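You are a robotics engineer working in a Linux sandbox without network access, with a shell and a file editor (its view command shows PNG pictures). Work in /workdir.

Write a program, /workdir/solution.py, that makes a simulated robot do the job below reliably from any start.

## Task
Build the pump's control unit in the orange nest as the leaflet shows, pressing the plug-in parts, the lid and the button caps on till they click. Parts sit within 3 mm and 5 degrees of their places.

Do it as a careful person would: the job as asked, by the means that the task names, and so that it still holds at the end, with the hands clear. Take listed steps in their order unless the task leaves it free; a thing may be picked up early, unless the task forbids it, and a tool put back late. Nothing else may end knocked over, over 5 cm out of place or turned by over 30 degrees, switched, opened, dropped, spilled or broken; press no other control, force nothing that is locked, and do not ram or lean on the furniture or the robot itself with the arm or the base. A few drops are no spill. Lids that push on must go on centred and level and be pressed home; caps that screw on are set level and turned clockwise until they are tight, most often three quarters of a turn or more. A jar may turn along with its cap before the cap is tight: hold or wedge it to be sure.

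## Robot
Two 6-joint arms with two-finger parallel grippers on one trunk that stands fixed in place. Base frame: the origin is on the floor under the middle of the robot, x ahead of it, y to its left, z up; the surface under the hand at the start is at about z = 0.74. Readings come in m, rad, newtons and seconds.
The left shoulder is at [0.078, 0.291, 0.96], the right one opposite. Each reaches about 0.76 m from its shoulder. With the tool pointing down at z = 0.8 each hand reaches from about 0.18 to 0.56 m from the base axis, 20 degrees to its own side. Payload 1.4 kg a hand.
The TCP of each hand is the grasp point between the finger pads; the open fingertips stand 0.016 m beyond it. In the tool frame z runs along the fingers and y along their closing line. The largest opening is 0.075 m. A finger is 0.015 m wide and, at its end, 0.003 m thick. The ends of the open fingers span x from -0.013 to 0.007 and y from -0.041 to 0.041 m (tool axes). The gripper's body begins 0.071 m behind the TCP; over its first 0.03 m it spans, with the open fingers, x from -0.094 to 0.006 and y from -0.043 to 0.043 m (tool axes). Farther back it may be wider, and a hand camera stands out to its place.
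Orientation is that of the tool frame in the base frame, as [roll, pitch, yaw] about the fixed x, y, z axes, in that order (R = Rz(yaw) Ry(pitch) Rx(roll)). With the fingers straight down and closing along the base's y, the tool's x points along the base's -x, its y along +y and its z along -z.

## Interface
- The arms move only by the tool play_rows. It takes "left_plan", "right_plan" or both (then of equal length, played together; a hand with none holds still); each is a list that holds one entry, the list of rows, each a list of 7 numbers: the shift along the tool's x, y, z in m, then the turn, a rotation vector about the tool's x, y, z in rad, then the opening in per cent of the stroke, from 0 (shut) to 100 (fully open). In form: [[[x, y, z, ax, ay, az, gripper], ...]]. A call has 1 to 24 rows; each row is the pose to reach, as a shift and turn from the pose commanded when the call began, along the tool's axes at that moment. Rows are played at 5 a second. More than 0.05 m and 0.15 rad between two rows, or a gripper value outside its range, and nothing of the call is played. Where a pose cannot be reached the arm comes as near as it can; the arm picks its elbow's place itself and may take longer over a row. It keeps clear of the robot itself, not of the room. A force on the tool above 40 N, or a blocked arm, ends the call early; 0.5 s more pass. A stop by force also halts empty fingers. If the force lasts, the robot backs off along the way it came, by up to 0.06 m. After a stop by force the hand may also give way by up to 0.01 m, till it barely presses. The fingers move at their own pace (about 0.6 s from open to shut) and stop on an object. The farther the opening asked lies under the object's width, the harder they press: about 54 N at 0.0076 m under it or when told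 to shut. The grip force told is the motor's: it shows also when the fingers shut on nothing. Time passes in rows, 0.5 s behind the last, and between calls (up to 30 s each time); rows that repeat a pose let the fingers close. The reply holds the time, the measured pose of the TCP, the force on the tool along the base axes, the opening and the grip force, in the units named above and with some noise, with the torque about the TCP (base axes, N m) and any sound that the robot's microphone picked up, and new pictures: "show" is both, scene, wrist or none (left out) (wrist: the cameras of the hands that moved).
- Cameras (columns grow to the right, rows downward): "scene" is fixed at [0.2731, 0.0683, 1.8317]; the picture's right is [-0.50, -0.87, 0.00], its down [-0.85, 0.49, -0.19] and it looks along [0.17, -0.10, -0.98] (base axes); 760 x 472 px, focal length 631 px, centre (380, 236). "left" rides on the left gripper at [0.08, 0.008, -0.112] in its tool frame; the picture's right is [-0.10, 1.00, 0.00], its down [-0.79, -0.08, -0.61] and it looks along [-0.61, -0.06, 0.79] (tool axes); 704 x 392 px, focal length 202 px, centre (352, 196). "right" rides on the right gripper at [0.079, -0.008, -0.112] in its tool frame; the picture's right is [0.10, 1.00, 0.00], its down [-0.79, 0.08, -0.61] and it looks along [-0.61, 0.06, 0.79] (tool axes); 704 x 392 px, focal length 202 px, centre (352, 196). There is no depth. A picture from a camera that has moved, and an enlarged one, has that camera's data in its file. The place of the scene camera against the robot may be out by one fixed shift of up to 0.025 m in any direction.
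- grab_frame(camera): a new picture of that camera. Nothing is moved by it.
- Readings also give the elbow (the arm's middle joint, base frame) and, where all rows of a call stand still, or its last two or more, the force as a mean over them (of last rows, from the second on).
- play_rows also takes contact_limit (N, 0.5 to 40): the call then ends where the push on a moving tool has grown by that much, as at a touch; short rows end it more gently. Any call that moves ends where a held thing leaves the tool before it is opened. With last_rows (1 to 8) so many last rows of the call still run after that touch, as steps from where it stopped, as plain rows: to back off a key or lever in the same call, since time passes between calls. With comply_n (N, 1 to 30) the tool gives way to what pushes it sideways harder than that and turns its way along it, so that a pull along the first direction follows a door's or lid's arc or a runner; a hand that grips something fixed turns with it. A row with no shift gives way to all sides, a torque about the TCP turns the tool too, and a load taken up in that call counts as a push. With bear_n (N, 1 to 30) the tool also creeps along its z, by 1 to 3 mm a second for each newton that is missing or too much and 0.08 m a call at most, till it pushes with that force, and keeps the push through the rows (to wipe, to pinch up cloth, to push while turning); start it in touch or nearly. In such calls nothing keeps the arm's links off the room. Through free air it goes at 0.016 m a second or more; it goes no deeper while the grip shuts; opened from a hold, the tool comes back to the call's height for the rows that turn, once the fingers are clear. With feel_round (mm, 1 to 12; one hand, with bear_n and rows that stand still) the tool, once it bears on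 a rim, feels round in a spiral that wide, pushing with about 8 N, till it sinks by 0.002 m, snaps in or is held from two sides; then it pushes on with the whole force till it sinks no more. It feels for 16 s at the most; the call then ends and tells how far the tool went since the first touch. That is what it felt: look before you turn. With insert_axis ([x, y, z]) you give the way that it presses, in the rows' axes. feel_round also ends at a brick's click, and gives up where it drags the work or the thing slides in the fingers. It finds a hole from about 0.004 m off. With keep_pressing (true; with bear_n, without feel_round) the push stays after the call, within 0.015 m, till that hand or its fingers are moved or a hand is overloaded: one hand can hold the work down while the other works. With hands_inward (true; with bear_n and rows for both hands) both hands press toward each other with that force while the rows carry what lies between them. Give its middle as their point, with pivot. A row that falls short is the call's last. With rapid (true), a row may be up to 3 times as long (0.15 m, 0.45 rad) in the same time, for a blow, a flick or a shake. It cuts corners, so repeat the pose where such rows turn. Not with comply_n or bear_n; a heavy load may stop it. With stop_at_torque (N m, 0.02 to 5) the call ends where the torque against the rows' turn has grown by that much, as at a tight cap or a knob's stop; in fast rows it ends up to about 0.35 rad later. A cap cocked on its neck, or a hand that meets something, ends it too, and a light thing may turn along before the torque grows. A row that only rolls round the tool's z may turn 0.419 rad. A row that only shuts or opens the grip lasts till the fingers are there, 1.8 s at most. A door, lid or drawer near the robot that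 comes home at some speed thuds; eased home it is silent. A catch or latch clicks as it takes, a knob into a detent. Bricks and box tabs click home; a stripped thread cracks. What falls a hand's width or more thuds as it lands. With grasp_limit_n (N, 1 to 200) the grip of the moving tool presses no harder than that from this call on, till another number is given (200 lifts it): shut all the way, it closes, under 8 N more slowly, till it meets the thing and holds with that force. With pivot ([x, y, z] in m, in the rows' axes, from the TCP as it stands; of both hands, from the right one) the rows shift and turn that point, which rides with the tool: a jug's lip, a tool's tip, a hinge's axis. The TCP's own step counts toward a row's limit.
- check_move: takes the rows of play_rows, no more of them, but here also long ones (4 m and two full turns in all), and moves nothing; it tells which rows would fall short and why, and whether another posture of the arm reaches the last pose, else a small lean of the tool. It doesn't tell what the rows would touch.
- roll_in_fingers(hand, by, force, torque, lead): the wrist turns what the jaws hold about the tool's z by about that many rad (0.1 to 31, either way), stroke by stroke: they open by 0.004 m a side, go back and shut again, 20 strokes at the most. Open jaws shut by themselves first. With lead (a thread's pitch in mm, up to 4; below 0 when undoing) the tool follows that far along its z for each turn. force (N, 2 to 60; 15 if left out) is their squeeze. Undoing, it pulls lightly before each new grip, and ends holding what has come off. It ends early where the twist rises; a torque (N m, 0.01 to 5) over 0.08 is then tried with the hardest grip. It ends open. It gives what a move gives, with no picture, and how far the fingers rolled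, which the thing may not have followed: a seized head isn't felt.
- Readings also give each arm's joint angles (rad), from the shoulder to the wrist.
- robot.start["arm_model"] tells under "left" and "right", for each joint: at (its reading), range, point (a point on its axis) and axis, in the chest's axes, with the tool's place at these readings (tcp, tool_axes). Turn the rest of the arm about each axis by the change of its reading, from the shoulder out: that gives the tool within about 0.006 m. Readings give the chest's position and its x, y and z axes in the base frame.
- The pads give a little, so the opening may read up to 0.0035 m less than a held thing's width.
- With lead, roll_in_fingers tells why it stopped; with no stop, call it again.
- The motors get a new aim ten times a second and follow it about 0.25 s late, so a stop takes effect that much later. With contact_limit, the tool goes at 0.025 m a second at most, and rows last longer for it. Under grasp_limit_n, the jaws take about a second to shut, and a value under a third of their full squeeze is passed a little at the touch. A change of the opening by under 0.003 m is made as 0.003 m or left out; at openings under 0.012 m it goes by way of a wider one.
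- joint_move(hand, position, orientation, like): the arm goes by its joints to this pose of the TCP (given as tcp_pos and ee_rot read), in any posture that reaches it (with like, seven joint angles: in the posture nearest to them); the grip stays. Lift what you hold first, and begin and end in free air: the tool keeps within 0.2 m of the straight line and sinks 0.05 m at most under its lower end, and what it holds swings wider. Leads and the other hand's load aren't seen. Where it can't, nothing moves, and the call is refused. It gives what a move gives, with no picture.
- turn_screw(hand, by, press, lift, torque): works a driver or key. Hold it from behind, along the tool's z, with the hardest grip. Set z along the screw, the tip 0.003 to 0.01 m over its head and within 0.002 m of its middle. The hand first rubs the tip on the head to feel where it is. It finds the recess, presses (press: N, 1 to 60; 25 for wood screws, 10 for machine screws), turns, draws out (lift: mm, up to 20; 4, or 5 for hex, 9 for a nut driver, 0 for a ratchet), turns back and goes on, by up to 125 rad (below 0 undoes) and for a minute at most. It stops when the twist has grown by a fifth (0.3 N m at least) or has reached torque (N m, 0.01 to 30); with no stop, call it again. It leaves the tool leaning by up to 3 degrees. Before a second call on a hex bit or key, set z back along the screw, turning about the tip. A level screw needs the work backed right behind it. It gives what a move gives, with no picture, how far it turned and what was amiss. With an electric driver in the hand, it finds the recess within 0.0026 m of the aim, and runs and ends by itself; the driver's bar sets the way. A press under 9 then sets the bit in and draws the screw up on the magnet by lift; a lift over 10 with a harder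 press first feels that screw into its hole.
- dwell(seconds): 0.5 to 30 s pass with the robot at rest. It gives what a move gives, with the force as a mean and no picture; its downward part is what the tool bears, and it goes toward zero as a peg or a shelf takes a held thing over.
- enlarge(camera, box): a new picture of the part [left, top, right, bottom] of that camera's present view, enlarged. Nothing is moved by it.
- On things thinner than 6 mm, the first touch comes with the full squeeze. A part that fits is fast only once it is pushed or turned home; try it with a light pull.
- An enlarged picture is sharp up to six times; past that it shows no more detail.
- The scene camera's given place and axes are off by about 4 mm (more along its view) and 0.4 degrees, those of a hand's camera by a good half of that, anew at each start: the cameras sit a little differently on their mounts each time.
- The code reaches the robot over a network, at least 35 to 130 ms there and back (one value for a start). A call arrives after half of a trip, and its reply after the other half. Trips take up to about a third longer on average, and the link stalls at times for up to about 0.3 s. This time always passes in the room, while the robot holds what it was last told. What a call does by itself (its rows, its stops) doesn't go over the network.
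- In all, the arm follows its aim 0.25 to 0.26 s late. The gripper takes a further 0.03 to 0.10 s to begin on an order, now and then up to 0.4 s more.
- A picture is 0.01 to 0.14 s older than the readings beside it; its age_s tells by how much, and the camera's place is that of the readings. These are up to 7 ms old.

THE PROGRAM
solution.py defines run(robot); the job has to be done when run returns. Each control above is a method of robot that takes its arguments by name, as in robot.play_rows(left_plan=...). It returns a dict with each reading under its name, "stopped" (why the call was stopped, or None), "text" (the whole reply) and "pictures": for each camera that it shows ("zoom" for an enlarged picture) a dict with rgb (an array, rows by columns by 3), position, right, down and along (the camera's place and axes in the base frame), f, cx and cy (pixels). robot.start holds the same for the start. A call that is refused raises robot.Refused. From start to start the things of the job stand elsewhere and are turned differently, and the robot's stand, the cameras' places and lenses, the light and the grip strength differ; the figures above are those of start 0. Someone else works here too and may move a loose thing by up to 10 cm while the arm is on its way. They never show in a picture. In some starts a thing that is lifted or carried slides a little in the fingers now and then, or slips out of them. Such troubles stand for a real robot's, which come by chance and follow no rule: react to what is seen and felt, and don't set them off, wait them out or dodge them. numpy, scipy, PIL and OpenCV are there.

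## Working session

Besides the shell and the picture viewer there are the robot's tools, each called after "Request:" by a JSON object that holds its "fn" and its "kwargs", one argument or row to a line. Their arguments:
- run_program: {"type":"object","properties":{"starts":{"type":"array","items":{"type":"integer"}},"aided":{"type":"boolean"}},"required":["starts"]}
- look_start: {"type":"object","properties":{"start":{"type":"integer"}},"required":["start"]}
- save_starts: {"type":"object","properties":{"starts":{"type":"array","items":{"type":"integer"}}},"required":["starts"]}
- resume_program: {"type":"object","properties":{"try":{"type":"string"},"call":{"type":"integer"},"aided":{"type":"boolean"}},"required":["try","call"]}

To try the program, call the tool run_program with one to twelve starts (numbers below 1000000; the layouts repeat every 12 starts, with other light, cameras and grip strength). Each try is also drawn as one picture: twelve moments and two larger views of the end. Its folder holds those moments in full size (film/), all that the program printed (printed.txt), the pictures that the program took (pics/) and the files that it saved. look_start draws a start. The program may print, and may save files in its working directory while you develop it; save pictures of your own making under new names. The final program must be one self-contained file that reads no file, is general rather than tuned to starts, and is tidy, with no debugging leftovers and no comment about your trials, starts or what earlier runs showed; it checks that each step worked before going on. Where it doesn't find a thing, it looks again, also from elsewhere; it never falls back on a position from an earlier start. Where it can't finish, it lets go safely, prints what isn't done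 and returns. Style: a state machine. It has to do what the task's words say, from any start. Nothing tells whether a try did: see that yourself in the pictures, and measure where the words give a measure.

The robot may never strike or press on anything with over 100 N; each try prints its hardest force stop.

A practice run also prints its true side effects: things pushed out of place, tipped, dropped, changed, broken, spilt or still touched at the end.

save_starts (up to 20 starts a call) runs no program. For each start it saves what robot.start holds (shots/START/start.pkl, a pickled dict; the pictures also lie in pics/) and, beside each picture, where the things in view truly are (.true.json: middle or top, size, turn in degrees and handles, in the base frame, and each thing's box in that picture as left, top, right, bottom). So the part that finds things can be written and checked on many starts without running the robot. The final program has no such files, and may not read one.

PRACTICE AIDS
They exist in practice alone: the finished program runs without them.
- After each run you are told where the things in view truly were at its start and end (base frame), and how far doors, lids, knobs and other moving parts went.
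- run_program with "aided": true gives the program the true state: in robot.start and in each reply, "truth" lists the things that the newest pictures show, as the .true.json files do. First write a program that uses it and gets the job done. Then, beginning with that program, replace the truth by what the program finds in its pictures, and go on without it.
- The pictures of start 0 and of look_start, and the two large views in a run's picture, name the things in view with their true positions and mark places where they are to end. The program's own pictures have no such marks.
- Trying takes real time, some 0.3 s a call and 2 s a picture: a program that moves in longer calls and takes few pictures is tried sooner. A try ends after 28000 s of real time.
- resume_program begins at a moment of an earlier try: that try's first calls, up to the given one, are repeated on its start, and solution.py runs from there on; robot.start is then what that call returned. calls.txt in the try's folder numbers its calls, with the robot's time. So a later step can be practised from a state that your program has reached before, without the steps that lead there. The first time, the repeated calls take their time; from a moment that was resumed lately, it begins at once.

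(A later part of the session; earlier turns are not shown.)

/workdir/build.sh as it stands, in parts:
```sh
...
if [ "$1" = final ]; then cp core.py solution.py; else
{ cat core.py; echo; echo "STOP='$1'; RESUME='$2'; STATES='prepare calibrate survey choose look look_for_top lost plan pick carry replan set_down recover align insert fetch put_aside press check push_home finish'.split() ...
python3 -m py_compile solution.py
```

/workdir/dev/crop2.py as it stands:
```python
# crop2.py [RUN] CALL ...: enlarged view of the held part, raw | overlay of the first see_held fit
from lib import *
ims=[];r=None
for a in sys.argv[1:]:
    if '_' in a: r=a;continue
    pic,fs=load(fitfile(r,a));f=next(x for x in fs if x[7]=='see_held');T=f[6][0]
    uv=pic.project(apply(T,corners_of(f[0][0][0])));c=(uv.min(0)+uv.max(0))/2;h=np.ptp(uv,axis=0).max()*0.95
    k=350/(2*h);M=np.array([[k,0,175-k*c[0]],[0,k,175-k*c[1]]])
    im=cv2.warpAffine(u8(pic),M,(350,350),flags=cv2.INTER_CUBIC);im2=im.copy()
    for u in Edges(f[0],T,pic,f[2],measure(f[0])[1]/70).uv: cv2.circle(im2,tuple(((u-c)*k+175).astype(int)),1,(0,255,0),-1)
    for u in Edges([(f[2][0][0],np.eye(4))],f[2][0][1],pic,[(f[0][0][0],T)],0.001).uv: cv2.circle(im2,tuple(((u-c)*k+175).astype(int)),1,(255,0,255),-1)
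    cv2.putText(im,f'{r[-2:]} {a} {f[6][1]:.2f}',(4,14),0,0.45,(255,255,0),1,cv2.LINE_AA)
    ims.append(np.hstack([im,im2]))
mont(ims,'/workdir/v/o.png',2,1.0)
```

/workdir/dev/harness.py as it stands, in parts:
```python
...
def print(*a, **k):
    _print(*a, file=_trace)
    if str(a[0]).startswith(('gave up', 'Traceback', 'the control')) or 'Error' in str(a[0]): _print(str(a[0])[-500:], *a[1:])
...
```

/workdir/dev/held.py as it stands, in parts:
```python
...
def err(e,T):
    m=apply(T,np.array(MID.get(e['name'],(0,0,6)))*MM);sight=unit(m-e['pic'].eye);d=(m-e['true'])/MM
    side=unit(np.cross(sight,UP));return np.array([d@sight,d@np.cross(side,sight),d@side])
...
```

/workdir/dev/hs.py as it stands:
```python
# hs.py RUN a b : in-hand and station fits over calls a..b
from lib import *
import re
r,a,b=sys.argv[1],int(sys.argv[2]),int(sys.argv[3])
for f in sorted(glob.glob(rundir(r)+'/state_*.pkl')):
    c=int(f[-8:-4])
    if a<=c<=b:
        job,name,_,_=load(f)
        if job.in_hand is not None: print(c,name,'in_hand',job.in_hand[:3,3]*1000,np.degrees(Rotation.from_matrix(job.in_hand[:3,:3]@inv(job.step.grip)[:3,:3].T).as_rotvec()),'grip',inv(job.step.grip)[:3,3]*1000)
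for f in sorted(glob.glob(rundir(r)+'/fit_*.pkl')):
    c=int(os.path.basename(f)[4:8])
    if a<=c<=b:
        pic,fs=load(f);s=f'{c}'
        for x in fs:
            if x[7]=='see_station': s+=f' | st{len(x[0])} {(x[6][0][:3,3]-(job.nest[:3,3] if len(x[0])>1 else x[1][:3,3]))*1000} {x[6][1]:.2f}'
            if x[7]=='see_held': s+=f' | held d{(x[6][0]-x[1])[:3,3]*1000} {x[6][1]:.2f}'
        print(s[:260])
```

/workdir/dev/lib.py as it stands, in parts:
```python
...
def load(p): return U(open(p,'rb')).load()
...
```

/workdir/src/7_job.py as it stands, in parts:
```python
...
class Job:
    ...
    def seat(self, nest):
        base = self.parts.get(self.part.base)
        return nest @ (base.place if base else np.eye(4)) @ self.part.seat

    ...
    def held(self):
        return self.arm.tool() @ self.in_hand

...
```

```bash
cd /workdir/dev; cat > held2.py <<'E'
from held import *
D=pickle.load(open('/workdir/v/held_024.pkl','rb')) if 0 else load('/workdir/v/held_024.pkl')
G={}
for e in D: G.setdefault((e['name'],e['s'],e['c0']),[]).append(e)
if __name__=='__main__':
  for (n,s,c0),es in sorted(G.items()):
    E=np.array([err(e,e['T']) for e in es])
    if np.abs(E).max()>2.4:
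        print(n,s,'picked',err(es[0],es[0]['picked']).round(1),' '.join(f"{e['c']}:{x[0]:.1f},{x[1]:.1f},{x[2]:.1f}/{e['share']:.2f}"[:-1] for e,x in zip(es,E))[:150])
E
python3 held2.py
```

```text
board 28 picked [ 0.5 -0.4  2.5] 322:-0.1,0.1,2.6/0.5 328:-0.3,0.6,2.4/0.5
case 30 picked [-4.9  5.9 -0.2] 97:-6.0,5.7,-1.4/0.1 101:-3.9,4.3,-1.5/0.1
display 28 picked [2.7 0.1 0.6] 574:2.6,0.0,1.2/0.4 579:1.4,0.2,-0.0/0.4 584:1.7,-0.1,0.4/0.4 592:1.5,-0.1,0.8/0.4 598:1.1,0.0,0.5/0.4 606:1.6,-0.1,0.6/0.4 612:1.4,0.2,0.2/0.4 614:1.
display 30 picked [1.7 0.5 0.7] 782:0.9,1.1,2.8/0.4 791:1.2,0.8,2.5/0.4 794:1.5,1.0,2.6/0.4 805:1.9,0.8,1.9/0.4 810:1.3,0.2,2.0/0.4 821:1.1,-0.2,2.3/0.4 829:1.3,0.6,1.7/0.4 837:1.4,-
display 35 picked [ 0.2 -0.4 -3.1] 551:-0.1,0.0,-2.6/0.5 555:0.5,-0.5,-1.0/0.4
first white cap 27 picked [ 3.  -1.2 -0.2] 776:7.1,-0.9,0.1/0.5 784:6.9,-0.5,0.9/0.6
first white cap 34 picked [ 3.9 -0.7 -0.3] 694:8.0,-0.5,0.4/0.5 706:8.0,0.0,0.4/0.5 709:8.5,-0.4,0.2/0.5
first white cap 35 picked [ 1.9 -1.2 -0.1] 726:8.2,-0.1,0.3/0.5 733:8.8,-0.6,0.6/0.5 735:9.3,-1.0,-0.2/0.5 742:8.6,-0.9,0.7/0.6
fuse carrier 27 picked [-0.1 -1.2 -0.3] 392:2.4,-1.0,-0.4/0.4 404:3.7,-0.7,-0.4/0.5 415:3.1,-0.6,-0.9/0.5
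fuse carrier 29 picked [ 1.4 -1.9  1. ] 451:2.5,-1.5,1.1/0.5 463:1.9,-0.7,0.8/0.4 465:2.0,-1.1,0.3/0.5 468:1.8,-0.7,0.3/0.5
heat sink 28 picked [-12.   -6.   -1.4] 159:-11.3,-5.7,1.2/0.6 162:-10.3,-5.8,0.0/0.3
heat sink 28 picked [-1.3 -6.5  1. ] 166:-0.3,-6.6,1.1/0.6 169:-0.6,-6.3,0.5/0.5 172:-1.2,-6.4,0.2/0.5 178:-0.3,-6.9,-0.1/0.6 182:-0.0,-7.1,-0.6/0.3 185:0.0,-7.3,-0.4/0.3
heat sink 28 picked [-1.9 -2.1  0. ] 189:-4.5,-3.9,0.3/0.6 194:-3.3,-4.0,-0.8/0.4 205:-3.4,-4.0,-0.1/0.4 216:-3.2,-3.3,0.0/0.4
heat sink 28 picked [-3.2  1.4 -0.2] 220:0.6,2.9,-0.3/0.4 224:0.2,2.7,-0.1/0.4 227:0.6,2.5,-0.0/0.4
heat sink 28 picked [ 6.  13.7 -8.6] 231:8.6,13.6,-8.4/0.6 239:8.1,13.8,-8.4/0.7 242:8.6,13.1,-8.3/0.7 245:8.5,13.3,-7.8/0.6 248:9.9,12.2,-7.8/0.2
lid 27 picked [2.3 3.3 1. ] 523:1.8,2.5,1.1/0.6 530:-1.8,-0.1,0.4/0.7 533:-0.3,-0.2,-0.2/0.7 535:-1.4,-0.3,0.1/0.6 537:-0.9,0.2,0.6/0.6
lid 31 picked [-6.   5.1 -0.7] 530:-5.8,5.8,-0.1/0.7 534:-0.5,-0.2,0.7/0.7 545:-0.5,-0.3,0.4/0.7 553:-3.8,1.8,-0.8/0.7 565:-4.9,1.8,-0.8/0.7 576:0.0,0.3,0.1/0.7 587:-0.9,-0.1,-0.0/0
lid 32 picked [ 0.2 -0.4 -0.7] 708:-0.0,-0.3,-0.3/0.7 712:0.2,0.5,0.1/0.7 716:3.2,-3.2,1.1/0.7 719:2.2,-3.3,1.0/0.7 722:-2.1,-0.9,-0.0/0.7 727:1.5,-1.2,0.7/0.6 735:-1.4,-0.9,0.6/0.7
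lid 32 picked [ 0.3  0.6 -0.5] 739:0.2,0.6,-0.5/0.6 748:-15.0,-0.9,-2.5/0.6 750:-14.2,-3.9,-3.0/0.6 753:-10.9,-6.1,-0.1/0.6 764:3.7,-2.4,6.5/0.6 767:2.0,-1.4,4.0/0.6
red cap 27 picked [ 1.1  0.  -0.3] 559:3.2,0.3,0.2/0.4 568:2.7,-0.0,-0.2/0.5 570:3.0,-0.2,0.6/0.5 575:4.0,-0.3,0.6/0.5 583:2.3,0.1,0.6/0.4
red cap 31 picked [ 0.8  0.3 -0.5] 648:3.1,0.7,0.1/0.4 656:3.8,0.3,0.1/0.5 658:4.0,0.2,0.9/0.5
red cap 35 picked [ 0.7  0.1 -0.9] 628:1.1,0.3,-0.3/0.4 635:1.8,0.1,0.5/0.5 641:1.9,0.2,0.5/0.5 646:2.7,0.1,0.4/0.5
relay 26 picked [ 2.  -0.9  0.3] 322:4.1,0.0,0.6/0.3 334:3.2,-0.3,0.4/0.6 337:2.3,-0.2,1.4/0.5 339:2.9,-0.2,0.6/0.6
relay 32 picked [ 2.  -1.9 -0.5] 439:2.7,-0.3,-0.3/0.2
second white cap 25 picked [0.3 0.  0.6] 877:7.8,-0.6,0.4/0.5 889:7.4,-0.2,0.5/0.6 897:6.6,-0.4,-0.2/0.6
second white cap 26 picked [ 0.2 -1.7  1.2] 756:5.0,-1.3,0.9/0.5 766:4.9,-1.2,0.8/0.5 774:4.2,-0.1,0.5/0.5
second white cap 28 picked [-7.9  0.7 -1.1] 866:-5.8,1.6,-1.0/0.3 875:-6.2,1.0,-0.6/0.3 877:-6.7,2.0,-0.5/0.4 881:-6.4,2.1,-0.6/0.3 889:1.3,1.1,1.0/0.3 894:-4.6,1.9,-0.1/0.4 897:-5.8,2.4,-0.6/0.
second white cap 31 picked [ 2.   0.4 -1.1] 781:4.9,-0.5,-0.8/0.5 793:3.9,-0.1,-0.7/0.6 804:4.3,-0.5,-1.1/0.6 815:4.1,-0.2,-0.8/0.6 826:4.0,-0.1,-0.8/0.6
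second white cap 33 picked [ 0.  -0.6  1. ] 993:4.6,-0.4,1.2/0.5 998:3.5,-1.0,1.2/0.5 1004:4.7,-0.2,1.4/0.5
second white cap 34 picked [-12.2   0.8  -0.4] 830:-10.2,0.9,0.4/0.3 841:-9.6,0.2,-0.3/0.3
second white cap 35 picked [ 3.5  0.4 -1.7] 883:4.4,0.2,-1.1/0.5 892:4.1,0.3,-1.0/0.5
yellow cap 24 picked [ 1.8 -2.2  0.4] 679:2.1,0.1,0.7/0.4 684:3.3,0.1,0.3/0.5
yellow cap 27 picked [ 1.6 -2.7  0.6] 707:1.8,-0.5,0.7/0.4 714:3.1,-0.0,0.1/0.5
yellow cap 31 picked [ 1.2 -0.5 -0.9] 706:1.4,0.0,-0.5/0.5 710:2.8,0.1,0.4/0.5
yellow cap 33 picked [-9.5  0.6 -1.1] 779:-16.9,1.5,0.4/0.3 787:-18.4,2.0,0.3/0.4 792:-18.7,1.6,1.1/0.3 800:-18.7,2.0,0.2/0.3 805:-19.1,2.3,0.8/0.3 816:-18.9,1.6,1.0/0.3 827:-18.8,2.3,0.9/
yellow cap 34 picked [ 1.3 -0.8 -0.1] 643:3.9,0.2,0.7/0.4 647:4.9,0.1,1.3/0.5
yellow cap 35 picked [ 1.9 -1.9 -0.4] 695:1.4,-0.4,0.4/0.5 698:2.4,0.1,0.6/0.5
```

```bash
cd /workdir
for p in "heat" capac relay fuse display; do echo "== $p"; W=300 python3 dev/seg.py "$p" 024 | sed -E 's/ q \[[^]]*\]//; s/[0-9]+ (align|insert|press|check)/\1/g; s/align insert //g; s/ press check/ ck/; s/ borne\([^)]*\)//g; s/ t[-0-9.,]+( y[-0-9.]+)?//g; s/ plan$//; s/STOP: the arm was blocked; /BLK/g'; done
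```

```text
== heat
24 l60 0 off(0.4,0.6) low(1.6,-0.9,0.4) seen(0.0,-0.3,-0.1) ck (0.0,-0.4,-0.3 s0.76)
25 l60 -5 off(0.2,-0.8) low(1.3,-1.2,5.7) seen(-0.5,-0.4,0.6) ck (-0.3,0.1,0.0 s0.77)
26 l60 -10 off(-0.2,-0.4) low(-0.5,-1.1,2.3) seen(-0.6,-0.4,-0.0) ck (-0.4,-0.1,-0.1 s0.76)
27 l60 0 off(-0.1,-0.7) low(-0.8,-1.8,-0.9) seen(0.2,-0.3,-0.7) ck (0.3,0.3,-0.4 s0.76)
28 l14 20 align 155 carry align 162 carry off(-0.4,0.1) low(-4.0,-5.9,13.3) seen(-2.8,-7.1,14.9) align 185 carry align 216 carry align 227 carry align 248 carry 251 replan 251 put_aside 253 set_down 261 look 263 plan 
29 l14 15 off(-0.3,0.1) low(0.3,0.7,2.5) seen(0.2,1.0,0.8) ck (0.2,0.8,5.8 s0.56) 144 plan 144 pick 152 carry off(0.4,-0.1) low(0.6,0.7,0.9) seen(0.1,0.9,0.4) 1
30 r14 20 off(0.7,0.3) low(-1.4,1.6,2.1) seen(-0.2,1.8,0.8) ck (0.4,0.1,-0.2 s0.57)
31 l60 0 off(0.2,0.0) low(-0.5,-1.2,-0.6) seen(0.1,-0.4,-0.3) ck (0.0,-0.3,-0.3 s0.77)
32 l14 20 off(-0.2,-0.5) low(0.3,-2.7,8.7) seen(-0.8,-2.7,9.6) off(0.1,-0.0) low(-1.3,2.1,2.7) seen(-0.2,0.8,0.5) ck (0.5,0.3,0.1 s0.59)
33 l60 0 off(0.0,-0.4) low(-0.1,-1.3,2.6) seen(0.4,-0.3,-0.3) ck (0.3,-0.4,-0.3 s0.76)
34 l60 0 off(0.6,0.1) low(-0.1,-1.1,0.5) seen(0.1,-0.4,-0.2) ck (-0.1,-0.4,-0.3 s0.77)
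35 l60 20 off(0.3,-0.5) low(-1.1,-0.7,-0.7) seen(0.5,-0.3,-0.1) ck (0.3,-0.3,-0.1 s0.85)
== capac
24 l20 0 off(0.5,0.2) low(0.1,0.2,5.3) SNAP19 ck (0.1,-0.1,-0.6 s0.76)
25 l20 -5 off(-0.1,1.1) low(0.2,2.6,5.5) seen(0.6,2.6,6.5) off(-0.5,-0.1) low(-0.8,0.8,5.3) SNAP19 ck (-0.0,0.1,-1.1 s0.72)
26 r20 -0 off(0.8,-0.2) low(1.6,-0.0,5.3) SNAP19 ck (0.0,-0.1,-0.6 s0.67)
27 l20 0 off(0.0,0.3) low(0.9,-0.7,5.3) SNAP19 ck (-0.0,-0.1,-0.1 s0.72)
28 l20 0 off(-0.2,0.2) low(-1.9,0.2,5.7) SNAP19 ck (0.0,-0.2,0.8 s0.72)
29 l20 -5 off(0.4,-0.1) low(1.4,-0.0,6.6) SNAP19 ck (0.2,0.2,0.2 s0.70)
30 r20 0 off(-0.2,0.2) low(1.2,-0.0,5.2) SNAP19 ck (0.2,0.1,-1.1 s0.67)
31 l20 -0 off(0.0,-0.5) low(1.0,-0.4,5.7) SNAP19 ck (-0.1,0.2,-0.1 s0.74)
32 r20 -40 off(0.7,0.2) low(1.9,-0.4,4.0) SNAP19 ck (0.9,-0.3,-0.6 s0.76)
33 l20 0 off(0.2,-0.3) low(-0.8,0.8,5.5) SNAP19 ck (0.1,-0.1,-0.2 s0.62)
34 l20 -0 off(-0.6,-0.5) low(0.1,-1.1,5.9) SNAP19 ck (-0.1,-0.1,0.1 s0.61)
35 l20 0 off(-0.5,0.5) low(-0.1,0.4,5.3) SNAP19 ck (0.1,-0.0,-0.8 s0.62)
== relay
24 l13 0 off(0.6,0.3) low(1.4,-0.6,5.3) SNAP19 ck (-1.1,0.5,1.1 s0.75)
25 l22 5 off(-0.2,-0.5) low(0.1,0.2,5.3) SNAP19 ck (-0.2,-0.7,-0.6 s0.80)
26 l22 15 off(-0.1,-0.8) low(-0.7,-0.7,5.2) SNAP19 ck (0.0,0.3,-0.1 s0.78)
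27 l13 -5 off(0.3,0.3) low(-0.4,0.3,5.8) SNAP19 ck (0.4,-0.3,0.4 s0.72)
28 l13 0 off(0.2,-0.7) low(-1.1,-0.0,6.2) SNAP19 ck (-0.6,0.3,0.6 s0.72)
29 l13 0 off(0.0,-0.7) low(-1.3,-0.2,7.1) seen(0.0,0.1,4.8) off(0.2,-0.2) low(1.2,-0.4,5.8) SNAP19 ck (-0.5,0.1,0.6 s0.79)
31 l13 0 off(0.1,0.1) low(-0.4,-0.3,5.3) SNAP19 ck (0.0,-0.3,-0.4 s0.75)
32 l13 -10 align 439 carry 442 replan 442 carry 445 set_down 452 plan 452 pick 460 carry off(-0.1,-0.1) low(-0.0,0.0,6.4) SNAP19 ck (1.1,-0.1,0.9 s0.76)
33 l13 0 off(-0.5,-0.2) low(-1.8,-0.8,7.1) SNAP19 ck (-0.5,0.1,0.2 s0.76)
34 l13 -5 off(-0.1,-0.7) low(0.4,-0.4,5.5) SNAP19 ck (1.4,-0.3,1.6 s0.79)
35 l13 0 off(-0.4,-0.3) low(0.7,-1.0,6.4) SNAP19 ck (-0.8,0.4,0.8 s0.75)
== fuse
25 r24 25 off(0.1,-0.3) low(2.4,0.7,4.5) SNAP19 ck (-0.0,-0.2,-0.6 s0.74)
26 r12 -10 off(-0.4,0.6) low(-0.7,-1.2,4.5) SNAP19 ck (0.7,0.2,0.7 s0.66)
27 l24 15 off(-0.1,0.1) low(-1.1,-0.6,3.6) SNAP19 ck (-0.2,0.0,0.3 s0.68)
28 l12 -5 off(0.1,-0.0) low(1.2,-1.4,5.2) SNAP19 ck (0.6,-0.1,1.8 s0.57)
29 l24 25 off(0.5,-0.7) low(0.6,-1.2,5.4) SNAP19 ck (0.1,-0.4,-1.1 s0.58)
30 r12 -5 off(0.1,-0.3) low(0.5,1.4,4.2) seen(1.4,0.2,8.7) off(0.3,-0.5) low(1.6,0.6,4.8) SNAP19 ck (1.2,0.2,1.9 s0.64)
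31 l12 -5 off(-0.1,0.4) low(-0.6,0.7,6.7) SNAP19 ck (0.7,-0.4,0.9 s0.61)
32 r24 35 off(0.2,0.7) low(-0.1,-1.1,5.0) SNAP19 ck (-0.1,0.3,0.1 s0.73)
34 l24 20 off(0.2,-0.3) low(1.3,-1.6,5.1) SNAP19 ck (-0.1,0.1,-0.4 s0.66)
35 l12 -5 off(0.2,0.2) low(1.6,0.1,6.4) SNAP19 ck (0.6,-0.3,1.3 s0.58)
== display
24 l22 -5 off(0.6,-0.6) low(-0.1,0.6,4.7) seen(-0.3,0.5,4.4) off(0.7,-0.4) low(-0.6,-0.3,0.5) SNAP19 ck (0.2,-0.2,0.8 s0.51)
25 l22 -15 off(-0.5,-0.4) low(1.3,-0.7,4.5) SNAP19 ck (0.9,0.0,2.1 s0.62) 631 push_home STOP: the arm was blocked ( check (0.1,0.2,0.3 s0.49)
27 l22 -5 off(-0.6,-0.1) low(-1.7,0.6,1.6) SNAP19 ck (0.4,-0.3,0.7 s0.50)
28 l22 -5 off(0.3,0.5) low(0.0,1.6,5.4) seen(1.0,1.8,6.3) off(0.7,0.0) low(-0.2,-0.1,4.2) SNAP19 ck (0.4,-0.3,-0.0 s0.48)
29 l40 25 off(-0.6,-0.4) low(-2.3,-0.5,4.2) SNAP19 ck (-0.2,-0.7,0.3 s0.34)
30 r22 -15 off(0.9,-0.8) low(0.6,-1.5,6.1) seen(0.7,-1.8,6.3) off(1.7,-0.2) low(1.1,-0.2,5.5) SNAP19 ck (0.7,0.2,1.7 s0.54)
31 l22 -10 off(-0.2,0.1) low(-1.6,-1.4,0.6) SNAP19 ck (-0.1,-0.2,-0.5 s0.63)
32 l40 30 off(-0.5,0.3) low(-2.8,1.3,1.2) SNAP19 ck (-0.1,0.4,0.4 s0.67)
33 l22 -5 off(0.3,-0.2) low(0.1,0.0,5.0) SNAP19 ck (0.2,-0.2,0.9 s0.50)
34 l22 -10 off(0.6,0.4) low(0.1,1.0,4.9) SNAP19 ck (-0.0,-0.2,1.3 s0.61)
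35 l22 -5 off(0.3,0.1) low(-1.1,-0.1,1.2) SNAP19 ck (0.3,-0.1,1.1 s0.51)
```

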